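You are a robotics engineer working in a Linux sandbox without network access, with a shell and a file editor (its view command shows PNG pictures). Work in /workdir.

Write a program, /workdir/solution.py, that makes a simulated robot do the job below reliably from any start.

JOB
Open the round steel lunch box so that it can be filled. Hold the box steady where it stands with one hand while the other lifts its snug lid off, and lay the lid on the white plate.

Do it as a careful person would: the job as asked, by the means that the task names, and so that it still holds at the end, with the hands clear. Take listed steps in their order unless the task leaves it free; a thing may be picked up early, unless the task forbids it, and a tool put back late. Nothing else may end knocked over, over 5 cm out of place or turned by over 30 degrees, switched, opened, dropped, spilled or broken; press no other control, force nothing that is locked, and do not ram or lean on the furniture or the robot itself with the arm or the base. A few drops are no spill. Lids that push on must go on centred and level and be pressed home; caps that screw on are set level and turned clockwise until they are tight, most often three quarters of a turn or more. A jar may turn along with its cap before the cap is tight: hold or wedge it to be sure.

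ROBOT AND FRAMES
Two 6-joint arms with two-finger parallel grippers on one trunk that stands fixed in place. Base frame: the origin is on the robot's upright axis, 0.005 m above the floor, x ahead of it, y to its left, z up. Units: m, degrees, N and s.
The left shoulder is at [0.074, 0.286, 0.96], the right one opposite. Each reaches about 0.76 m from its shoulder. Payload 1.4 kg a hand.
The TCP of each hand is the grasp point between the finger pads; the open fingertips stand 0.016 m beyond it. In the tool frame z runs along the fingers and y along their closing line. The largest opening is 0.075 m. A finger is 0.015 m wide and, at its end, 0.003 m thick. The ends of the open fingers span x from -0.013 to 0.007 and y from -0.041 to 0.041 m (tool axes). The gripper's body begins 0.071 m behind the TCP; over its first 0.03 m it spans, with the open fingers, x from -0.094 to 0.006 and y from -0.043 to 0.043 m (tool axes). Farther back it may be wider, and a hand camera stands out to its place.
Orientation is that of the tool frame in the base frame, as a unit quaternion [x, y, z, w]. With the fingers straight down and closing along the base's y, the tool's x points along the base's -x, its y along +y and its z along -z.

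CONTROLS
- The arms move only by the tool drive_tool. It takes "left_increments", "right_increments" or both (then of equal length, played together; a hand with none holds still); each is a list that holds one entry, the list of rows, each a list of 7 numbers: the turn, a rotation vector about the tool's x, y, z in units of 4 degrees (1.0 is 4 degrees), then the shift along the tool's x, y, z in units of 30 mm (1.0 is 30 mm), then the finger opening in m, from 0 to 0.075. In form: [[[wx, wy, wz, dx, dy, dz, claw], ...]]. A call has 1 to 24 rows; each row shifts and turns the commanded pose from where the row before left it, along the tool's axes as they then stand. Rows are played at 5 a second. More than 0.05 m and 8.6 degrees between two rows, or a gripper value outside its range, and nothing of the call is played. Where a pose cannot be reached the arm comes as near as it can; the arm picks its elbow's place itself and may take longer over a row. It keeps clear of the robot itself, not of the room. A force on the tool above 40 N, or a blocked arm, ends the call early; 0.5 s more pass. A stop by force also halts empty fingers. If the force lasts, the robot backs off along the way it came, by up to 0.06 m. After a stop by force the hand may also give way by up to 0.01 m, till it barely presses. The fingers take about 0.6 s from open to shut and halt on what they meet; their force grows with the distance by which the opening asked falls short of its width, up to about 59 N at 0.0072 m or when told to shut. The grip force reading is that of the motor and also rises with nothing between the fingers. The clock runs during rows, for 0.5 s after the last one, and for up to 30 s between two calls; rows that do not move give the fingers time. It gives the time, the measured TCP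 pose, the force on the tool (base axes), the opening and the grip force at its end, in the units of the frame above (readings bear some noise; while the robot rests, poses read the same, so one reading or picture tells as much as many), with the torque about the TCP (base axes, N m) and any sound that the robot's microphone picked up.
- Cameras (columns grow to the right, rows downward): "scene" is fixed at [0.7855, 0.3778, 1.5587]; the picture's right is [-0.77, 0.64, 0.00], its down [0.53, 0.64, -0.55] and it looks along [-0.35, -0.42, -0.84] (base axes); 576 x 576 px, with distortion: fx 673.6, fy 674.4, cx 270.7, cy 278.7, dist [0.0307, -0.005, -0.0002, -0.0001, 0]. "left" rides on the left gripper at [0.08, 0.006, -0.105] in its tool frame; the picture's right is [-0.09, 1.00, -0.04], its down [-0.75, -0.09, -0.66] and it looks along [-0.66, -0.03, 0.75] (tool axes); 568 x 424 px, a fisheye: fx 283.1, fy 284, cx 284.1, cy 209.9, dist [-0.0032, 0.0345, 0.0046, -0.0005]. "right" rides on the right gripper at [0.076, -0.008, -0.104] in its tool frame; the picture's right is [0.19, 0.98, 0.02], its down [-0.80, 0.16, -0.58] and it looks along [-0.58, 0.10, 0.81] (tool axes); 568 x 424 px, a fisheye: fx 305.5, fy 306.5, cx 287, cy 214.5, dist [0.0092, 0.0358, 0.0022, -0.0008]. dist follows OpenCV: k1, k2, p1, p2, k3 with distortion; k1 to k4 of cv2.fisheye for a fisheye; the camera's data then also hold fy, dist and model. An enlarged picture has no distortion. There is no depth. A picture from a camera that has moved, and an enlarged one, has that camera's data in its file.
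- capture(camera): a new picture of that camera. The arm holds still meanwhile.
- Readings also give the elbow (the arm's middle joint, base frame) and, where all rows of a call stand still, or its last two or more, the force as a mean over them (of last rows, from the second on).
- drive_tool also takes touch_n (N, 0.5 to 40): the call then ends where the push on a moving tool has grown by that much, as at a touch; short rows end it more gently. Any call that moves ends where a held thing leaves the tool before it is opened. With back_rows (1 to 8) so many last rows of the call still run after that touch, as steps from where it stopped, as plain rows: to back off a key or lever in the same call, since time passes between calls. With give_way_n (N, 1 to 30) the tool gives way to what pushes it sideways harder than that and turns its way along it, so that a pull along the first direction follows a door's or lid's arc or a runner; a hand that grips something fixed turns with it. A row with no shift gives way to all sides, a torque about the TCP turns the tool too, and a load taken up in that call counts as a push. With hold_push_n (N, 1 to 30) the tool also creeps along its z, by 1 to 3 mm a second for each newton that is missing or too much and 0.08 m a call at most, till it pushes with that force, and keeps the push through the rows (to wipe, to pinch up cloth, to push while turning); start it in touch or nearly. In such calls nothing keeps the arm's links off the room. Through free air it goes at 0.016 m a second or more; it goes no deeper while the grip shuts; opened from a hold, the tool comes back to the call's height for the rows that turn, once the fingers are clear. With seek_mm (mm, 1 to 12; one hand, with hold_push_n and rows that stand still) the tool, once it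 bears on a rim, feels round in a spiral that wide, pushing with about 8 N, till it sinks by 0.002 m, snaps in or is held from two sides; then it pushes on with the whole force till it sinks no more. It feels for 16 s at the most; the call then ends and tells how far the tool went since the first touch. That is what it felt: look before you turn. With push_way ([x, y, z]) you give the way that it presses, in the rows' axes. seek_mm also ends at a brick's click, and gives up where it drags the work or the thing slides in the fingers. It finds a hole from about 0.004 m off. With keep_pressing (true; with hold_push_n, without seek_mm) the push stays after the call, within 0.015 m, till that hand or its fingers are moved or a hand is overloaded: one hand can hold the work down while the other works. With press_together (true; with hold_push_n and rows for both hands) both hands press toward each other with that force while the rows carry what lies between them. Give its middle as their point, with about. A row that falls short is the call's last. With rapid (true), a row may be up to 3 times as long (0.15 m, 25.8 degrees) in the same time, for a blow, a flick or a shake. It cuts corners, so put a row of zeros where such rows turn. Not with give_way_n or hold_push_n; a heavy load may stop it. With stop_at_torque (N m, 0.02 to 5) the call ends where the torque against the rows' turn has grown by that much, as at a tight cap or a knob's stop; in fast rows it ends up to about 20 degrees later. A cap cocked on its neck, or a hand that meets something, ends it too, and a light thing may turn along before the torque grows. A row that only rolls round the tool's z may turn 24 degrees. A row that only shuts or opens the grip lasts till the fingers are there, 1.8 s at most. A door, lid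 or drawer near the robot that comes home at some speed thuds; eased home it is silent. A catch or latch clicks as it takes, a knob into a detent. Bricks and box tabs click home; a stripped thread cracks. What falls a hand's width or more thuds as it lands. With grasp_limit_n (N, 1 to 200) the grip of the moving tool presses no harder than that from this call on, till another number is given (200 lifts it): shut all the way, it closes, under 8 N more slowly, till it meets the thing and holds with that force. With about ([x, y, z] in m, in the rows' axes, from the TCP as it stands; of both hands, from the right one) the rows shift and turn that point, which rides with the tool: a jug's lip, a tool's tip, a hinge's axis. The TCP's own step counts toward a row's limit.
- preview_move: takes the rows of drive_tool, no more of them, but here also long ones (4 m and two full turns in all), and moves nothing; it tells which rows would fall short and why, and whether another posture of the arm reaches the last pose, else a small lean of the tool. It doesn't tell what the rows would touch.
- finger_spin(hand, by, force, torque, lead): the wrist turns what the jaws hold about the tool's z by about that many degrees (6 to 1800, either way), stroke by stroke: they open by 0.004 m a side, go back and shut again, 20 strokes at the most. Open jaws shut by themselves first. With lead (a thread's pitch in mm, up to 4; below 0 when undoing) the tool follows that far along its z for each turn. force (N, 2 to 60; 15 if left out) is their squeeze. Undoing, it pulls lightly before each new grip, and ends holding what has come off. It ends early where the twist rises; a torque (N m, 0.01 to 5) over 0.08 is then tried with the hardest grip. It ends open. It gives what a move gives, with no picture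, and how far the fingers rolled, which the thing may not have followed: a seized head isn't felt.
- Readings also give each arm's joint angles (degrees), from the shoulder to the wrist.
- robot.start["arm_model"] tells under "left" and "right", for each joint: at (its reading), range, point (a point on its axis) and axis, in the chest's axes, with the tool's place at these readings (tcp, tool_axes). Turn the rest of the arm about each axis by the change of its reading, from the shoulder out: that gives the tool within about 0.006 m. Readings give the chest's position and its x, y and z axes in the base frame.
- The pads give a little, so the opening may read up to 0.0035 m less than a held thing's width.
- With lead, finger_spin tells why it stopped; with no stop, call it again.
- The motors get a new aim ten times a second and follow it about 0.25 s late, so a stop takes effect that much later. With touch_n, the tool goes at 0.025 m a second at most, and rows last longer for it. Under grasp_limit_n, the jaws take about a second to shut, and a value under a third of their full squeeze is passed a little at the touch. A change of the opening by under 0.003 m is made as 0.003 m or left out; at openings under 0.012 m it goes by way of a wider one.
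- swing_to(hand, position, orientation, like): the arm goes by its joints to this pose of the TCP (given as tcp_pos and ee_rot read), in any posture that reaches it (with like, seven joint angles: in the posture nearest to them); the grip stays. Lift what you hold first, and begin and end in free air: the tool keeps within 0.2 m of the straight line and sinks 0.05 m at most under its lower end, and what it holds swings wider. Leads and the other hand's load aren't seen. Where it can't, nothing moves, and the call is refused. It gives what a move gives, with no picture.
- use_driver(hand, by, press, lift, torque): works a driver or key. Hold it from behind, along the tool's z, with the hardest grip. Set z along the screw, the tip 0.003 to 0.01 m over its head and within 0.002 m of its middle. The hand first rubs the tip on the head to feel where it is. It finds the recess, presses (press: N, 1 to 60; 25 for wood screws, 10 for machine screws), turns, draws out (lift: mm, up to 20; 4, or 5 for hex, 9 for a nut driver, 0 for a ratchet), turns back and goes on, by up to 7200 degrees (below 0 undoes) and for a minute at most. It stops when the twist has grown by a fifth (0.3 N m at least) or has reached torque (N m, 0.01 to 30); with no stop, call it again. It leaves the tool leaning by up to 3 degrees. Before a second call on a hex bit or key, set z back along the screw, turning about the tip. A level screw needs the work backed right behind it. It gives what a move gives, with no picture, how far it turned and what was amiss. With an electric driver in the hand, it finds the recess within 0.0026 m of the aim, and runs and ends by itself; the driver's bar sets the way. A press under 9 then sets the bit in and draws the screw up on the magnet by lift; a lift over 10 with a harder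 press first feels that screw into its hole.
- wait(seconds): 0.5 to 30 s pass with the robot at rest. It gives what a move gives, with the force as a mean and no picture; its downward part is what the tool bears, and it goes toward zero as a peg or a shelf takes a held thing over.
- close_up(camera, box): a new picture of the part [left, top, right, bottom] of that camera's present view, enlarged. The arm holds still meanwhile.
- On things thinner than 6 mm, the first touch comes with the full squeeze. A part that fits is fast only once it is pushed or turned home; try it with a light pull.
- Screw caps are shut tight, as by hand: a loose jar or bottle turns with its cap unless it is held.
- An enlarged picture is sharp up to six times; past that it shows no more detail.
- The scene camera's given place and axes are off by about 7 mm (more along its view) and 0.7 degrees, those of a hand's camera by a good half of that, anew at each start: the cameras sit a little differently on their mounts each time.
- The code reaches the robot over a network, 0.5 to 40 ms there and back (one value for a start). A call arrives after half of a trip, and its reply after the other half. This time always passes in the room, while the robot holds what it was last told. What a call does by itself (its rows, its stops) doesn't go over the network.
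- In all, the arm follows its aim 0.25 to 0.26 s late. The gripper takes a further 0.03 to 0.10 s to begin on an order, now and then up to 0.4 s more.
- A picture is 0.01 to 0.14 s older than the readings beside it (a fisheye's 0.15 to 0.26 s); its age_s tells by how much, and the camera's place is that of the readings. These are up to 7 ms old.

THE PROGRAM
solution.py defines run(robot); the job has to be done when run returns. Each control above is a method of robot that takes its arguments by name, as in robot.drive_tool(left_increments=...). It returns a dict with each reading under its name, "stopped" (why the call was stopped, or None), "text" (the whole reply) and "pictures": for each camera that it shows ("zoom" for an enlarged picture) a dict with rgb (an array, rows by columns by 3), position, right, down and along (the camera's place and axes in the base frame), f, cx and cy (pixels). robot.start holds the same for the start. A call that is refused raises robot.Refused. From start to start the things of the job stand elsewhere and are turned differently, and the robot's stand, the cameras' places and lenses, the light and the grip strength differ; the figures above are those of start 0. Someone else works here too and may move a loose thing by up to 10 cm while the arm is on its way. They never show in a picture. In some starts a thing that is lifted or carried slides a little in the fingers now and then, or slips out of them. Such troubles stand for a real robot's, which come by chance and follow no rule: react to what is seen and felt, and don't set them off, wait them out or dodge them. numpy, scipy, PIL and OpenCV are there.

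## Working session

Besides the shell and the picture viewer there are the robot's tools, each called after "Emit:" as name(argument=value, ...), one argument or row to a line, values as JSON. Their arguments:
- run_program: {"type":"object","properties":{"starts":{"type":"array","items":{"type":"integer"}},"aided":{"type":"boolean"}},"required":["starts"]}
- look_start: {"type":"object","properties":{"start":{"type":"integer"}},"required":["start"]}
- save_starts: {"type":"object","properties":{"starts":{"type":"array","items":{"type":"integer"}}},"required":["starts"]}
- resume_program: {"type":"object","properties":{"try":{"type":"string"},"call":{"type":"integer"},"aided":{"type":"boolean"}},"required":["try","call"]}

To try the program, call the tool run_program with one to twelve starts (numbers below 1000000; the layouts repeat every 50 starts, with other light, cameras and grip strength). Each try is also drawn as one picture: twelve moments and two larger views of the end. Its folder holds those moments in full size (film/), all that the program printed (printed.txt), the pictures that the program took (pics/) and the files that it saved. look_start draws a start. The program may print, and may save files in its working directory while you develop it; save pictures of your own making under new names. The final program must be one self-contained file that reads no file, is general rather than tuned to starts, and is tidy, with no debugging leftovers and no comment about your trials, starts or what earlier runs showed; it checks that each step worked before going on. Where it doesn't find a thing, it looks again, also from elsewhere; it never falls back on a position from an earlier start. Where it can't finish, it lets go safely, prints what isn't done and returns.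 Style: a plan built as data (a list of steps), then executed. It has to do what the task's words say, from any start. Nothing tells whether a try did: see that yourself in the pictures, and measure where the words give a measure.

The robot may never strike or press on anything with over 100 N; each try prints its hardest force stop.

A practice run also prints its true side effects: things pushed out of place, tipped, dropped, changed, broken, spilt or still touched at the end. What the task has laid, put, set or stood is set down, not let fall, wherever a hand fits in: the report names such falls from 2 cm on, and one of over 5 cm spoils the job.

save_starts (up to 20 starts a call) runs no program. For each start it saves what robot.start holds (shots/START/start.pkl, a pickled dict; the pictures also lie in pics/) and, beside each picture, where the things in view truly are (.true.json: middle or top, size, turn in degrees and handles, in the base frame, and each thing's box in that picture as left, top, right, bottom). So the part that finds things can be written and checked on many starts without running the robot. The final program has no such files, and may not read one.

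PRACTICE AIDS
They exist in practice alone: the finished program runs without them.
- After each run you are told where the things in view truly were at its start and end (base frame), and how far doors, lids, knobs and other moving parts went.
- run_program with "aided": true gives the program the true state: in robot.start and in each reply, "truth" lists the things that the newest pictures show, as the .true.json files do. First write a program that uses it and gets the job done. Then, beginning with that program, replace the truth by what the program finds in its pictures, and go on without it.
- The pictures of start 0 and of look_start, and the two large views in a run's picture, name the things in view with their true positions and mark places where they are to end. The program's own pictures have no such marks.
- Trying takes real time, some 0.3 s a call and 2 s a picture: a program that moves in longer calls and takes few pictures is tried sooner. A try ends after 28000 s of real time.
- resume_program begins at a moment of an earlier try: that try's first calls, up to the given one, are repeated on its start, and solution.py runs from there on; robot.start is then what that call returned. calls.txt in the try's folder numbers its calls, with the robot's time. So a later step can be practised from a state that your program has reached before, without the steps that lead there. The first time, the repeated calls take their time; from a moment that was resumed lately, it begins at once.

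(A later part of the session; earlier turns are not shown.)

View /workdir/dev/m1.png

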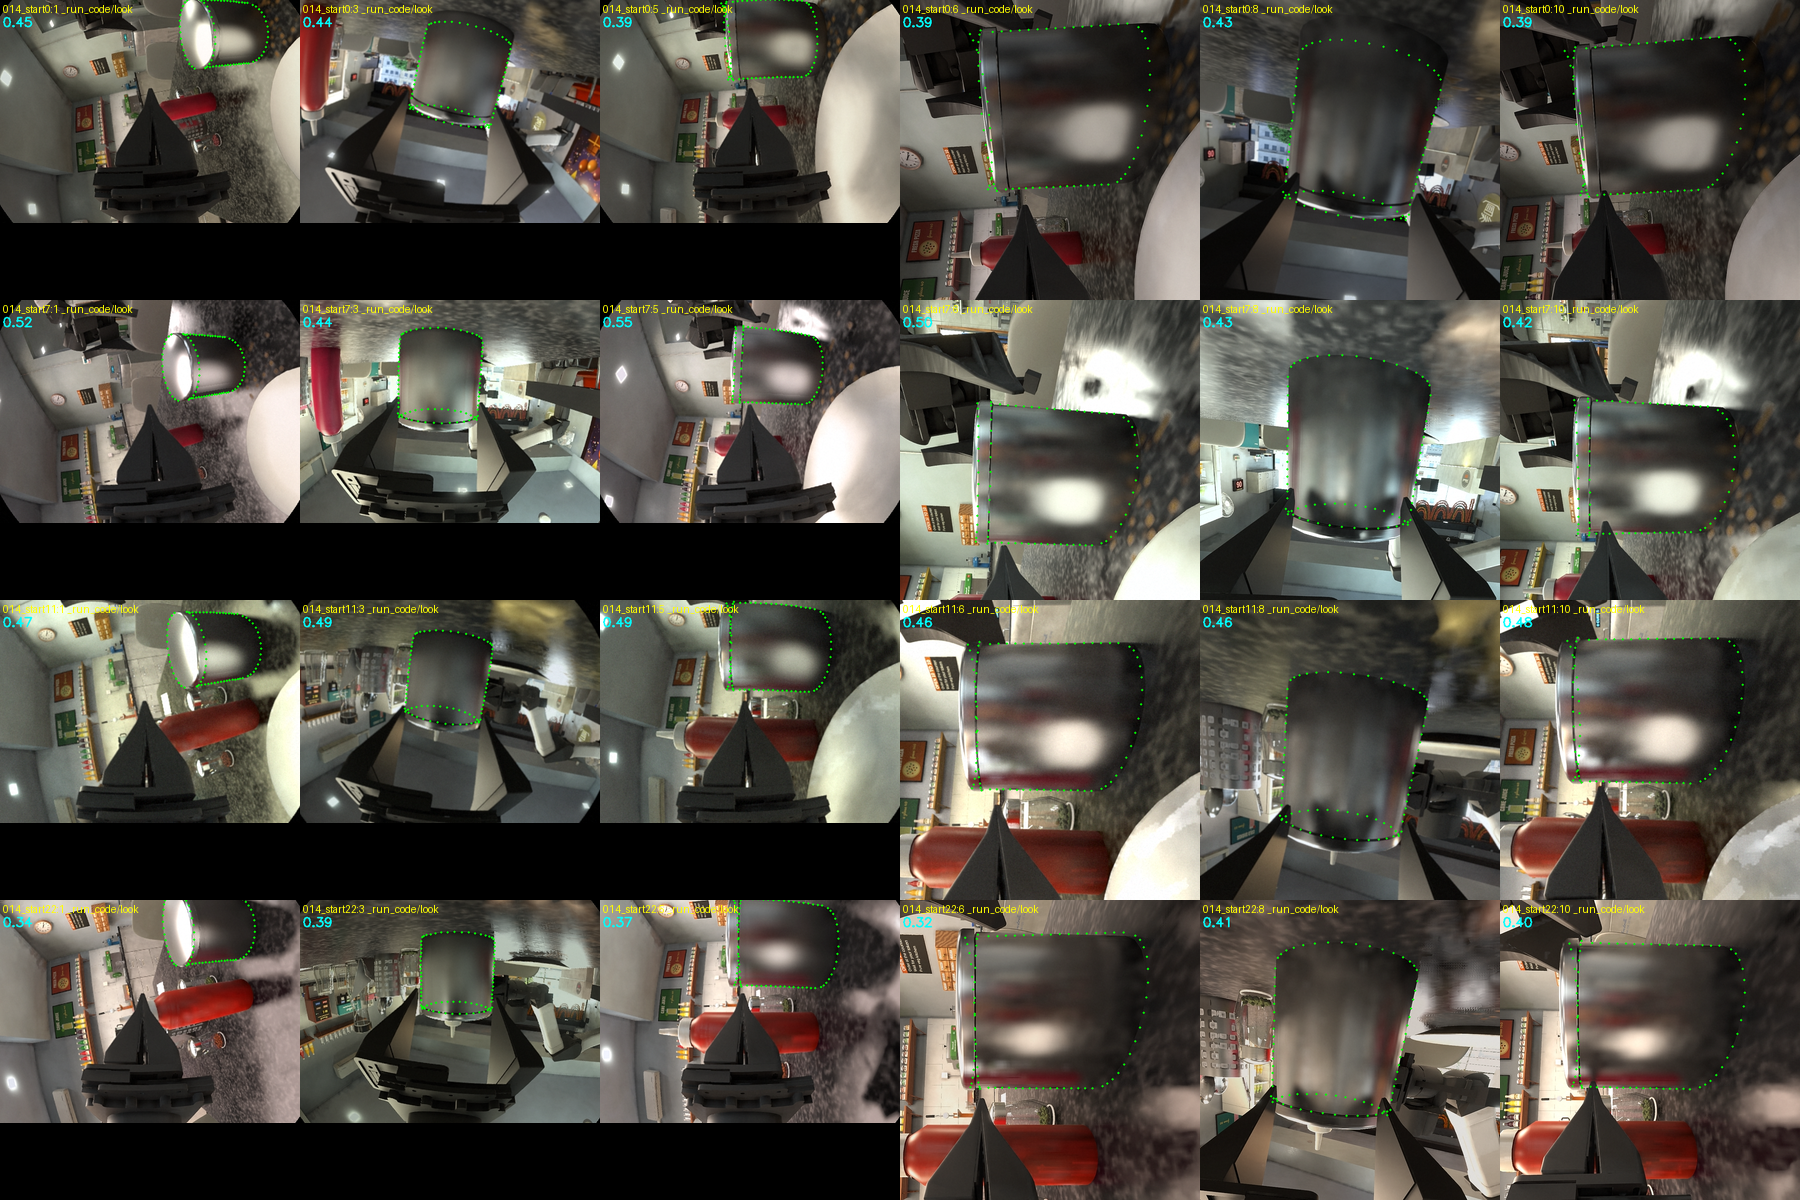

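```bash
cd /workdir && ls && ls dev src runs && cat src/a_head.py src/b_vision.py
```

```text
dev
pics
runs
shots
solution.py
src
start0
dev:
e1.py
e2.py
e3.py
e4.py
e5.py
e6.py
e7.py
e8.py
kid.py
kid2.py
lib.py
m1.png
m2.png
mk.sh
mont.py
ov.py
reach.py
sol.py
t1.py
t2.py
t3.py
v.py
vf.py
wrap.py

runs:
003_start1
004_start0
005_start0
006_start0
007_start0
008_start0
009_start0
010_start0
011_start0
014_start0
014_start11
014_start22
014_start7

src:
a_head.py
b_vision.py
c_motion.py
d_plan.py
e_job.py
"""Open the round steel lunch box and lay its lid on the white plate.

Box and lid are both wider than the jaws. The right hand takes the box between
its open fingertips and the left hand pushes it into them from the other side.
The left jaws then spread: one tip stays on the wall, the other lifts the lid
by its overhang. The loose lid is drawn out a little, gripped by its faces,
lifted off and set down on the plate.
"""
from dataclasses import dataclass, field
from itertools import product

import cv2
import numpy as np
from scipy.ndimage import gaussian_filter1d, maximum_filter1d
from scipy.spatial.transform import Rotation

UP = np.array([0.0, 0.0, 1.0])

# The things (m). The box's place is the middle of its rim.
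BOX_RADIUS, BOX_HEIGHT = 0.0548, 0.100
LID_RADIUS, LID_EDGE = 0.0568, 0.011
PLATE_RADIUS, PLATE_HEIGHT = 0.105, 0.019
BOTTLE_RADIUS, BOTTLE_HEIGHT = 0.028, 0.15
WORK_AREA = ((0.36, 0.86), (-0.36, 0.46))
USUAL_TABLE_HEIGHT = 0.745


class Failure(Exception):
    """A step did not work and the job cannot go on."""


def unit(v):
    return v / np.maximum(np.linalg.norm(v, axis=-1, keepdims=True), 1e-12)


def heading(degrees):
    """Level unit vector(s) at an angle from the base's x axis."""
    a = np.radians(degrees)
    return np.stack([np.cos(a), np.sin(a), np.zeros_like(a)], -1)


def bearing(v):
    return np.degrees(np.arctan2(v[..., 1], v[..., 0]))


def flat(v):
    return v * [1.0, 1.0, 0.0]


def apart(a, b):
    """Distance as seen from above."""
    return np.linalg.norm(flat(a - b), axis=-1)


def turn(rotvec):
    return Rotation.from_rotvec(rotvec).as_matrix()


def rotvec_of(matrix):
    return Rotation.from_matrix(matrix).as_rotvec()


# ------------------------------------------------------------------ pictures

def project(pic, points):
    """Pixels of base-frame points."""
    d = points - pic["position"]
    x, y, z = d @ pic["right"], d @ pic["down"], d @ pic["along"]
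    k = pic.get("dist")
    if pic.get("model") == "fisheye":
        r = np.hypot(x, y) + 1e-12
        t = np.arctan2(r, z)
        gain = t * np.polyval([*k[::-1], 1.0], np.minimum(t * t, 2.5)) / r
    else:
        gain = 1.0 / np.maximum(z, 1e-3)
        if k is not None:
            r2 = np.minimum((x * x + y * y) * gain ** 2, 1.0)
            gain = gain * (1 + k[0] * r2 + k[1] * r2 ** 2 + k[4] * r2 ** 3)
    return np.stack([pic["f"] * x * gain + pic["cx"],
                     pic.get("fy", pic["f"]) * y * gain + pic["cy"]], -1)


def in_view(pic, pixels):
    rows, columns = pic["rgb"].shape[:2]
    return ((pixels >= 1) & (pixels <= [columns - 2, rows - 2])).all(-1)


def cells(image, pixels):
    """Row and column indices of the nearest pixels."""
    return (np.clip(np.rint(pixels[..., 1]), 0, image.shape[0] - 1).astype(int),
            np.clip(np.rint(pixels[..., 0]), 0, image.shape[1] - 1).astype(int))


def log_image(pic):
    return np.log(pic["rgb"].astype(np.float32) + 25.0)


def pixels_per_metre(pic, point):
    across = unit(np.cross(point - pic["position"], pic["down"])) * 0.001
    return np.linalg.norm(project(pic, point + across) - project(pic, point)) * 1000


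def normals_of(curves):
    tangent = unit(np.gradient(curves, axis=-2))
    return np.stack([-tangent[..., 1], tangent[..., 0]], -1)


def arc(centre, radius, start, stop, count):
    angles = np.linspace(start, stop, count, axis=-1)
    return centre[..., None, :] + radius * heading(angles)


def lid_outline(eye, centre, count):
    """Far edge of the lid's top and near edge of its skirt."""
    view = bearing(eye - centre)
    half = np.degrees(np.arccos(np.minimum(LID_RADIUS / apart(eye, centre), 0.95)))
    return [
        (arc(centre + UP * 0.0112, LID_RADIUS - 0.0014, view + half + 12, view - half + 348, count), 1.3, "step"),
        (arc(centre + UP * 0.0008, LID_RADIUS - 0.0004, view - half + 8, view + half - 8, count), 1.0, "seam"),
    ]


def box_outline(eye, centre, count):
    """Curves of the shut box as seen from eye: (points, weight, kind)."""
    view = bearing(eye - centre)
    half = np.degrees(np.arccos(np.minimum(BOX_RADIUS / apart(eye, centre), 0.95)))
    drop = np.linspace(0.006, BOX_HEIGHT - 0.005, count)[:, None] * UP
    sides = [(centre + BOX_RADIUS * heading(view + s * half))[..., None, :] - drop for s in (1, -1)]
    foot = arc(centre - UP * (BOX_HEIGHT - 0.001), BOX_RADIUS - 0.001, view - half + 10, view + half - 10, count)
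    return lid_outline(eye, centre, count) + [(side, 0.7, "step") for side in sides] + [(foot, 0.5, "step")]


def plate_outline(eye, centre, count):
    return [(arc(centre, PLATE_RADIUS, a, a + 120.0, count), 1.0, "step") for a in (0.0, 120.0, 240.0)]


def edge_maps(pic, directions=12):
    """Strength of long edges at each pixel, for each direction of their normal."""
    grey = log_image(pic).mean(-1)
    y, x = np.mgrid[-9:10, -9:10]
    maps = []
    for a in np.arange(directions) * np.pi / directions:
        across, along = x * np.cos(a) + y * np.sin(a), y * np.cos(a) - x * np.sin(a)
        kernel = across * np.exp(-across ** 2 / 2.0 - along ** 2 / 32.0)
        response = np.abs(cv2.filter2D(grey, -1, 2 * kernel / np.abs(kernel).sum()))
        maps.append(cv2.dilate(response, np.ones((3, 3))))
    maps = np.array(maps)
    return np.clip((maps - np.roll(maps, directions // 2, 0)) / (maps + 0.12), 0, 1)


def outline_scores(pic, outline, places):
    """How well an outline lies on the picture's edges at each of many places."""
    maps = edge_maps(pic)
    total = weights = 0.0
    for points, weight, _ in outline(pic["position"], places, 18):
        pixels = project(pic, points)
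        which = np.rint(bearing(normals_of(pixels)) / 180 * len(maps)).astype(int) % len(maps)
        strength = maps[(which, *cells(maps[0], pixels))]
        total = total + weight * np.where(in_view(pic, pixels), strength, 0.1).mean(-1)
        weights += weight
    return total / weights


def grid(x_range, y_range, z, step):
    x, y = np.meshgrid(np.arange(*x_range, step), np.arange(*y_range, step))
    return np.stack([x.ravel(), y.ravel(), np.full(x.size, z)], -1)


def disc(places, radius):
    """Points spread evenly over a level disc at each place."""
    i = np.arange(24)
    return places[..., None, :] + radius * np.sqrt((i + 0.5) / 24)[:, None] * heading(i * 137.5)


def roughness(pic):
    """Fine grain at each pixel: high on the stone top, low on steel and china."""
    grey = log_image(pic).mean(-1)
    return cv2.blur(np.abs(cv2.GaussianBlur(grey, (0, 0), 1.0) - cv2.GaussianBlur(grey, (0, 0), 2.0)), (5, 5))


def whiteness(pic):
    least = cv2.GaussianBlur(pic["rgb"].min(-1).astype(np.float32), (0, 0), 1.5)
    return np.clip(least / np.percentile(least, 98.5), 0, 1)


def spot_plate(pic, places):
    """The best of the given places for the plate, and its score."""
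    white = whiteness(pic)
    pixels = project(pic, disc(places, PLATE_RADIUS * 0.95))
    filled = (white[cells(white, pixels)] * in_view(pic, pixels)).mean(-1)
    scores = outline_scores(pic, plate_outline, places) * filled ** 2
    return places[scores.argmax()], scores.max()


def spot_lid(pic, outline, places):
    """The best of the given places for the lid, on its box or alone, and its score."""
    rough = roughness(pic)
    top = places + UP * LID_EDGE
    inside = np.median(rough[cells(rough, project(pic, disc(top, 0.045)))], -1)
    around = np.percentile(rough[cells(rough, project(pic, arc(top, 0.085, 0.0, 345.0, 24)))], 60, axis=-1)
    scores = outline_scores(pic, outline, places) / (1 + (inside / 0.02) ** 2)
    if outline is box_outline:
        grey = cv2.blur(log_image(pic).mean(-1), (5, 5))
        lid = grey[cells(grey, project(pic, disc(top, 0.05)))].mean(-1)
        wall = np.percentile(grey[cells(grey, project(pic, disc(places - UP * 0.08, 0.05)))], 20, axis=-1)
        scores *= np.clip(0.5 + around / 0.02, 0, 1) * np.clip(0.5 + lid - wall, 0.5, 1)
    return places[scores.argmax()], scores.max()


def edge_profiles(image, pixels, normals, kind, span):
    """Evidence for an edge at each offset across a curve, by stretches of it."""
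    samples = (pixels[:, None] + normals[:, None] * np.arange(-span, span + 1)[:, None]).astype(np.float32)
    strip = cv2.remap(image, samples[..., 0], samples[..., 1], cv2.INTER_LINEAR, borderMode=cv2.BORDER_REPLICATE)
    strip = strip.reshape(STRETCHES, -1, *strip.shape[1:]).mean(1)
    slope = np.sqrt((gaussian_filter1d(strip, 1.0, axis=1, order=1) ** 2).mean(-1))
    if kind == "seam":
        grey = strip.mean(-1)
        dip = gaussian_filter1d(grey, 2.5, axis=1) - gaussian_filter1d(grey, 1.0, axis=1)
        slope = np.maximum(dip - gaussian_filter1d(grey, 3.0, axis=1, order=1).__abs__(), 0) + 0.15 * slope
    slope = slope * (slope / (maximum_filter1d(slope, 7, axis=1) + 1e-6)) ** 2
    return slope / (maximum_filter1d(slope, 7, axis=1) + 0.02)


STRETCHES = 12


def fit_outline(pic, outline, centre, shift, lean=0.0, tilt=(0.0, 0.0)):
    """Fit an outline to the picture, within about shift (m) and lean (degrees).

    Gives the centre, the tilt (a level rotation vector) and a score from 0 to 1.
    """
    image = log_image(pic)
    random = np.random.default_rng(0)
    scale = pixels_per_metre(pic, centre)
    first = np.array([*centre, *tilt[:2]])
    limits = np.array([*np.broadcast_to(shift, 3), *np.radians([lean, lean])]) + 1e-9

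    def curves(pose):
        axes = turn([*pose[3:], 0.0])
        parts = outline((pic["position"] - pose[:3]) @ axes, np.zeros(3), STRETCHES * 12)
        return project(pic, np.array([part[0] for part in parts]) @ axes.T + pose[:3]), parts

    pose = first
    for share in (1.0, 0.4, 0.12):
        pixels, parts = curves(pose)
        normals = normals_of(pixels)
        span = int((limits[:3].max() * 1.6 + limits[3] * 0.1) * share * scale) + 8
        evidence = np.concatenate([edge_profiles(image, p, n, part[2], span)
                                   for p, n, part in zip(pixels, normals, parts)])
        evidence[~in_view(pic, pixels).reshape(len(evidence), -1).all(1)] = 0.15
        weights = np.repeat([part[1] for part in parts], STRETCHES)
        slopes = np.array([((curves(pose + 1e-4 * e)[0] - pixels) * normals).sum(-1)
                           .reshape(len(evidence), -1).mean(1) / 1e-4 for e in np.eye(5)])

        def rate(steps, blur):
            table = gaussian_filter1d(maximum_filter1d(evidence, 2 * int(blur) + 1, axis=1), max(blur, 0.6), axis=1)
            at = np.clip(steps @ slopes + span, 0, 2 * span - 1e-6)
            low, rows = at.astype(int), np.arange(len(table))
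            found = table[rows, low] * (1 + low - at) + table[rows, low + 1] * (at - low)
            return found @ weights / weights.sum() - 0.01 * (((pose + steps - first) / limits) ** 2).sum(1)

        steps = random.normal(size=(20000, 5)) * limits * share * 0.6
        blur = span / 12
        while True:
            scores = rate(steps, blur)
            best = steps[np.argsort(-scores)[:150]]
            if blur < 0.25:
                break
            stiffness = slopes @ slopes.T / len(evidence) / (0.5 * blur) ** 2 + np.diag((limits * share * 0.3) ** -2.0)
            spread = np.linalg.cholesky(np.linalg.inv(stiffness))
            steps = np.vstack([best, np.repeat(best, 30, 0) + random.normal(size=(4500, 5)) @ spread.T])
            blur *= 0.7
        pose = pose + best[0]
    return pose[:3], np.array([*pose[3:], 0.0]), scores.max()


def find_bottle(pics, table):
    """Foot of the red bottle from all given pictures, or None."""
    places = grid((0.36, 1.05), WORK_AREA[1], table, 0.005)
    heights = np.linspace(0.015, BOTTLE_HEIGHT - 0.01, 8)[:, None] * UP
    total = np.zeros(len(places))
    for pic in pics:
        r, g, b = np.moveaxis(pic["rgb"].astype(float), -1, 0)
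        red = cv2.GaussianBlur(((r > 1.9 * g + 10) & (r > 1.4 * b)).astype(np.float32), (0, 0), 1.5)
        away = unit(flat(places - pic["position"]))[:, None] * BOTTLE_RADIUS
        across = np.cross(away, UP)
        foot = places[:, None]

        def share(*points):
            pixels = project(pic, np.concatenate(points, 1))
            return (red[cells(red, pixels)] * in_view(pic, pixels)).mean(1)

        total += (share(*[foot + heights + s * across for s in (-0.75, 0, 0.75)], foot - 0.7 * away)
                  - share(*[foot + heights + s * across for s in (-1.3, 1.3)])
                  - 0.5 * share(foot - 1.4 * away, foot + away + UP * (BOTTLE_HEIGHT + 0.015)))
    return places[total.argmax()] if total.max() > 0.55 else None
```

```bash
cd /workdir && cat src/c_motion.py src/d_plan.py src/e_job.py
```

```text
# ---------------------------------------------------------------------- arms

JOINTS = [0, 1, 3, 4, 5, 6]
STIFFNESS = np.radians([80.0, 80.0, 80.0, 14.0, 14.0, 14.0])  # N m a degree
FRICTION_LAG = np.array([0.55, 0.8, 0.5, 0.5, 0.5, 0.4])      # degrees, first guess
WIDE_OPEN = 0.075
TIP = np.array([0.004, 0.0, 0.016])                           # tool frame


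class Arm:
    """Model and state of one arm. A pose is (position, axes)."""

    def __init__(self, start, name):
        model = start["arm_model"][name]
        chest, origin = np.array(start["chest axes"]).T, np.array(start["chest position"])
        self.name = name
        self.home = np.array(model["at"])[JOINTS]
        self.low, self.high = np.array(model["range"])[JOINTS].T
        self.points = np.array(model["point"])[JOINTS] @ chest.T + origin
        self.axes = unit(np.array(model["axis"])[JOINTS] @ chest.T)
        self.tool = chest @ model["tcp"] + origin, turn(rotvec_of(chest @ np.array(model["tool_axes"]).T))
        self.read(start)
        self.command = self.pose
        self.claw = min(self.width, WIDE_OPEN)
        self.lag = np.array([-FRICTION_LAG, FRICTION_LAG])
        self.camera = (start["pictures"][name]["position"] - self.pose[0]) @ self.pose[1]

    def read(self, reply):
        self.pose = (np.array(reply[f"{self.name}_tcp_pos"]),
                     Rotation.from_quat(reply[f"{self.name}_ee_rot"]).as_matrix())
        self.width = reply[f"{self.name}_grip_width"]
        self.joints = self.solve(self.pose, np.array(reply[f"{self.name}_joint angles"])[JOINTS], -2.0)[0]

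    def chain(self, joints):
        """Tool pose, and a point and the direction of each joint's axis."""
        turned, moved, points, axes = np.eye(3), np.zeros(3), [], []
        for step, point, axis in zip(turn(self.axes * np.radians(joints - self.home)[:, None]), self.points, self.axes):
            points.append(turned @ point + moved)
            axes.append(turned @ axis)
            turned, moved = turned @ step, turned @ (point - step @ point) + moved
        return (turned @ self.tool[0] + moved, turned @ self.tool[1]), np.array(points), np.array(axes)

    def solve(self, pose, joints, margin=0.5):
        """Joints nearest to the pose, beginning with the given ones, and the miss in m."""
        for _ in range(40):
            (position, axes), points, directions = self.chain(joints)
            miss = np.r_[pose[0] - position, 0.2 * rotvec_of(pose[1] @ axes.T)]
            jacobian = np.vstack([np.cross(directions, position - points).T, 0.2 * directions.T])
            pull = jacobian.T @ miss
            jacobian[:, (joints <= self.low + margin) & (pull < 0) | (joints >= self.high - margin) & (pull > 0)] = 0
            damping = 1e-5 + 0.02 * np.linalg.norm(miss)
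            step = np.degrees(np.linalg.solve(jacobian.T @ jacobian + damping * np.eye(6), jacobian.T @ miss))
            largest = np.abs(step).max()
            if largest < 0.005:
                break
            joints = np.clip(joints + step * min(1.0, 20.0 / largest), self.low + margin, self.high - margin)
        return joints, np.linalg.norm(miss)

    def line_to(self, pose, speed):
        """Joints along a straight way from the present pose, a row's length apart."""
        shift, rotvec = pose[0] - self.pose[0], rotvec_of(pose[1] @ self.pose[1].T)
        length = max(np.linalg.norm(shift), 0.15 * np.linalg.norm(rotvec))
        path = [self.joints]
        for s in eased(length / speed):
            path.append(self.solve((self.pose[0] + s * shift, turn(s * rotvec) @ self.pose[1]), path[-1])[0])

    def sweep_to(self, joints):
        """Joints turning evenly from the present ones to the given ones."""
        shares = np.r_[0.0, eased(np.abs(joints - self.joints).max() / 25.0)]
        return self.joints + shares[:, None] * (joints - self.joints)

    def lead(self, path):
        """Aims for a path, each as far ahead as the joint's friction holds it back."""
        way = np.clip((path[-1] - path[0]) / 0.12, -1, 1)
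        steps = np.diff(path, axis=0)
        way = np.where(np.abs(steps) > 0.05, np.sign(steps), way)
        if len(way) > 2:
            way[-1] = way[-2]
        return path[1:] + self.lag.mean(0) + way * (self.lag[1] - self.lag[0]) / 2

    def learn_lag(self, path, aim):
        """After a move through free air, note how far each joint stayed behind."""
        way = np.sign(aim - path[-1] - self.lag.mean(0))
        for j in np.flatnonzero(np.abs(path[-1] - path[0]) > 0.12):
            lag = np.clip(way[j] * (aim[j] - self.joints[j]), -0.3, 2.2)
            self.lag[int(way[j] > 0), j] = way[j] * lag
        self.lag.sort(axis=0)

    def strain(self, force, point):
        """How far the joints must be aimed past their places to push at a point."""
        _, points, axes = self.chain(self.joints)
        return np.cross(axes, point - points) @ force / STIFFNESS

    def rows(self, aims, claws):
        """Rows for drive_tool that take the command through these joint aims."""
        rows = []
        for aim, claw in zip(aims, claws):
            position, axes = self.command if aim is None else self.chain(aim)[0]
            shift, rotvec = position - self.command[0], rotvec_of(self.command[1].T @ axes)
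            parts = 1 + int(max(np.linalg.norm(shift) / 0.045, np.degrees(np.linalg.norm(rotvec)) / 8.0))
            for part in range(parts):
                along = shift @ self.command[1] @ turn(rotvec * part / parts)
                rows.append([*(np.degrees(rotvec) / 4 / parts).tolist(), *(along / 0.03 / parts).tolist(), float(claw)])
            self.command, self.claw = (position, axes), claw
        return rows


def eased(seconds):
    """Shares of a way, one for each row, with a soft start and end."""
    count = max(3, int(np.ceil(5 * seconds)))
    return 0.5 - 0.5 * np.cos(np.pi * np.arange(1, count + 1) / count)


class Rig:
    """The robot's two arms and its cameras."""

    def __init__(self, robot):
        self.robot = robot
        self.left, self.right = Arm(robot.start, "left"), Arm(robot.start, "right")

    def play(self, aims=None, claws=None, rows=1, **options):
        """Play joint aims and finger openings, by arm. Gives why it was stopped, or None."""
        aims, claws = aims or {}, claws or {}
        count = max([rows, *map(len, aims.values())])
        plan = {}
        for arm in {**aims, **claws}:
            own = list(aims.get(arm, []))
            openings = np.linspace(arm.claw, claws.get(arm, arm.claw), count + 1)[1:]
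            plan[arm] = arm.rows(own + [None] * (count - len(own)), np.clip(openings, 0, WIDE_OPEN))
        count = max(map(len, plan.values()))
        for arm, own in plan.items():
            own += [[0.0] * 6 + [own[-1][6]]] * (count - len(own))
        for first in range(0, count, 24):
            reply = self.robot.drive_tool(
                **{f"{arm.name}_increments": [own[first:first + 24]] for arm, own in plan.items()}, **options)
            self.left.read(reply)
            self.right.read(reply)
            if reply["stopped"]:
                for arm in plan:
                    arm.command = arm.pose
                return reply["stopped"]
        return None

    def glide(self, poses, claws=None, speed=0.06, free=True, **options):
        """Move straight to the poses; free says that nothing is touched on the way."""
        paths = {arm: arm.line_to(pose, speed) for arm, pose in poses.items()}
        aims = {arm: arm.lead(path) for arm, path in paths.items()}
        stopped = self.play(aims, claws, **options)
        if free and not stopped:
            for arm in poses:
                arm.learn_lag(paths[arm], aims[arm][-1])
        return stopped

    def reach(self, poses, claws=None, speed=0.06, within=0.0015):
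        """Glide through free air and make up what is missing."""
        for _ in range(4):
            stopped = self.glide(poses, claws, speed)
            poses = {arm: pose for arm, pose in poses.items()
                     if np.linalg.norm(arm.pose[0] - pose[0]) > within
                     or np.linalg.norm(rotvec_of(arm.pose[1] @ pose[1].T)) > within / 0.1}
            if stopped or not poses:
                break
        return stopped

    def picture(self, camera):
        return self.robot.capture(camera=camera)["pictures"][camera]

    def enlarged(self, camera, pic, centre, radius):
        """A close-up of a ball about centre, from the camera that took pic."""
        size = np.array(pic["rgb"].shape[1::-1])
        half = min(radius * pixels_per_metre(pic, centre), size.min() / 2 - 1)
        middle = np.clip(project(pic, centre), half, size - half)
        box = [int(v) for v in (*(middle - half), *(middle + half))]
        return self.robot.close_up(camera=camera, box=box)["pictures"]["zoom"]


# ------------------------------------------------------------ where hands go

HOLD_PITCH, HOLD_DEPTH = 20.0, 0.018    # holding hand: degrees down, m under the rim
PRY_PITCH, PRY_DEPTH = -3.0, 0.010      # lid hand while it pries
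PINCH_PITCH = 14.0
STAND_OFF = 0.035
HOVER = 0.09


def level_axes(way, pitch):
    """Tool along a heading and pitched down, with a level closing line."""
    y = heading(way + 90.0)
    z = turn(y * np.radians(pitch)) @ heading(way)
    return np.column_stack([np.cross(y, z), y, z])


def upright_axes(way, pitch):
    """The same with one finger above the other, and the camera to the right."""
    return level_axes(way, pitch) @ turn([0.0, 0.0, -np.pi / 2])


@dataclass
class Sighting:
    """The box as one camera has it; each hand goes by what its own camera sees."""
    centre: np.ndarray
    tilt: np.ndarray = field(default_factory=lambda: np.zeros(3))

    def tip_at(self, offset, axes):
        """Tool pose with the middle of the fingertips at an offset from the centre."""
        lean = turn(self.tilt)
        return self.centre + lean @ (offset - axes @ TIP), lean @ axes


@dataclass
class Stance:
    """Headings (degrees) of the push across the box and of the two hands."""
    push: float
    lid_way: float
    lid_lean: float
    hold_way: float

    def holder(self, box, gap=0.0, rise=0.0, opening=WIDE_OPEN):
        back = np.sqrt(BOX_RADIUS ** 2 - opening ** 2 / 4) + gap
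        return box.tip_at(UP * (rise - HOLD_DEPTH) - heading(self.hold_way) * back,
                          level_axes(self.hold_way, HOLD_PITCH))

    def lifter(self, box, gap=0.0, height=-PRY_DEPTH, pitch=PRY_PITCH):
        axes = (turn(heading(self.push + 90.0) * np.radians(pitch))
                @ turn(heading(self.push) * np.radians(-self.lid_lean)) @ upright_axes(self.lid_way, 0.0))
        return box.tip_at(UP * height - heading(self.push) * BOX_RADIUS - heading(self.lid_way) * gap, axes)


def clearance(pose, opening, bottle):
    """Gap between a hand's outline and the bottle, seen from above."""
    if bottle is None:
        return 1.0
    outline = [(x, side * (opening / 2 + thick), z) for side in (1, -1)
               for z, thick, back in ((0.016, 0.003, 0.0), (-0.015, 0.012, -0.025), (-0.045, 0.02, -0.055),
                                      (-0.07, 0.03, -0.095), (-0.1, 0.02, -0.09))
               for x in (0.007, back / 2, back)]
    outline += [(x, y, z) for z in (-0.13, -0.17, -0.21) for x in (-0.085, 0.0) for y in (-0.04, 0.04)]
    return apart(np.array(outline) @ pose[1].T + pose[0], bottle).min() - BOTTLE_RADIUS


def posture(arm, pose, seed=None):
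    """Joints for a pose and a cost that grows as they near their limits."""
    seed = np.array([15.0, 60.0, 80.0, -30.0, 50.0, 90.0 if arm.name == "left" else -30.0]) if seed is None else seed
    joints, miss = arm.solve(pose, seed)
    room = np.minimum(joints - arm.low, arm.high - joints)
    return joints, 1000 * miss + 3 * (np.maximum(1 - room / [10, 8, 35, 8, 22, 8], 0) ** 2).sum()


def choose_stance(lifter, holder, centre, bottle):
    """The most nearly opposed pair of hand poses that is in reach and clear of the bottle."""
    box = Sighting(centre)

    def cost_of(arm, pose, opening):
        return posture(arm, pose)[1] + 6 * max(1 - clearance(pose, opening, bottle) / 0.045, 0) ** 2

    hold_costs = {way: cost_of(holder, Stance(0, 0, 0, way).holder(box), WIDE_OPEN)
                  for way in np.arange(45.0, 111.0, 5.0)}
    best, least = None, np.inf
    for askew, lean, push in product((20.0, 10.0, 30.0, 40.0), (0.0, 8.0, 16.0), np.arange(-120.0, -49.0, 5.0)):
        hold_cost, hold_way = min((cost + ((push + 180 - way) / 20) ** 2, way) for way, cost in hold_costs.items())
        cost = hold_cost + ((askew - 18) / 20) ** 2 + (lean / 16) ** 2 + ((push + 88) / 60) ** 2
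        if cost < least:
            stance = Stance(push, push + askew, lean, hold_way)
            cost += cost_of(lifter, stance.lifter(box), 0.0) + 0.1 * posture(lifter, stance.lifter(box, STAND_OFF))[1]
            if cost < least:
                best, least = stance, cost
    return best, least


def run(robot):
    rig=Rig(robot); L,R=rig.left,rig.right
    pic=robot.start['pictures']['scene']
    plate,_=spot_plate(pic,grid(*WORK_AREA,0.745+0.019,0.004))
    G=grid(*WORK_AREA,0.845,0.003)
    b,_=spot_lid(pic,box_outline,G[apart(G,plate)>0.12])
    bottle=find_bottle(robot.start['pictures'].values(),0.745)
    st,c=choose_stance(L,R,b,bottle); box=Sighting(b)
    aims={}
    for arm,pose in((L,st.lifter(box,0.05,HOVER,10.0)),(R,st.holder(box,0.05,HOVER))):
        aims[arm]=arm.lead(arm.sweep_to(posture(arm,pose)[0]))
    rig.play(aims,{L:0.0})
    rig.picture('scene')
    def look(arm,box,shift,lean):
        pic=rig.picture(arm.name)
        c,t,s=fit_outline(pic,box_outline,box.centre,shift,lean,box.tilt)
        z=rig.enlarged(arm.name,pic,c-UP*0.04,0.1)
        fit_outline(z,box_outline,c,0.005,2,t)
        return Sighting(c,t)
    bl=look(L,box,0.025,4)
    rig.reach({L:st.lifter(bl,STAND_OFF),R:st.holder(Sighting(bl.centre),STAND_OFF)},speed=0.08)
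    br=look(R,Sighting(bl.centre),0.015,4)
    bl=look(L,bl,0.012,4)
    rig.reach({L:st.lifter(bl,0.012),R:st.holder(br,0.012)})
    dbg(_f(L.pose[0]-st.lifter(bl,0.012)[0]),_f(R.pose[0]-st.holder(br,0.012)[0]),L.lag.round(1).tolist(),R.lag.round(1).tolist())
    br=look(R,br,0.006,2)
    bl=look(L,bl,0.006,2)
    pic=rig.picture('left');rig.enlarged('left',pic,L.pose[0]+L.pose[1]@TIP,0.03)
```

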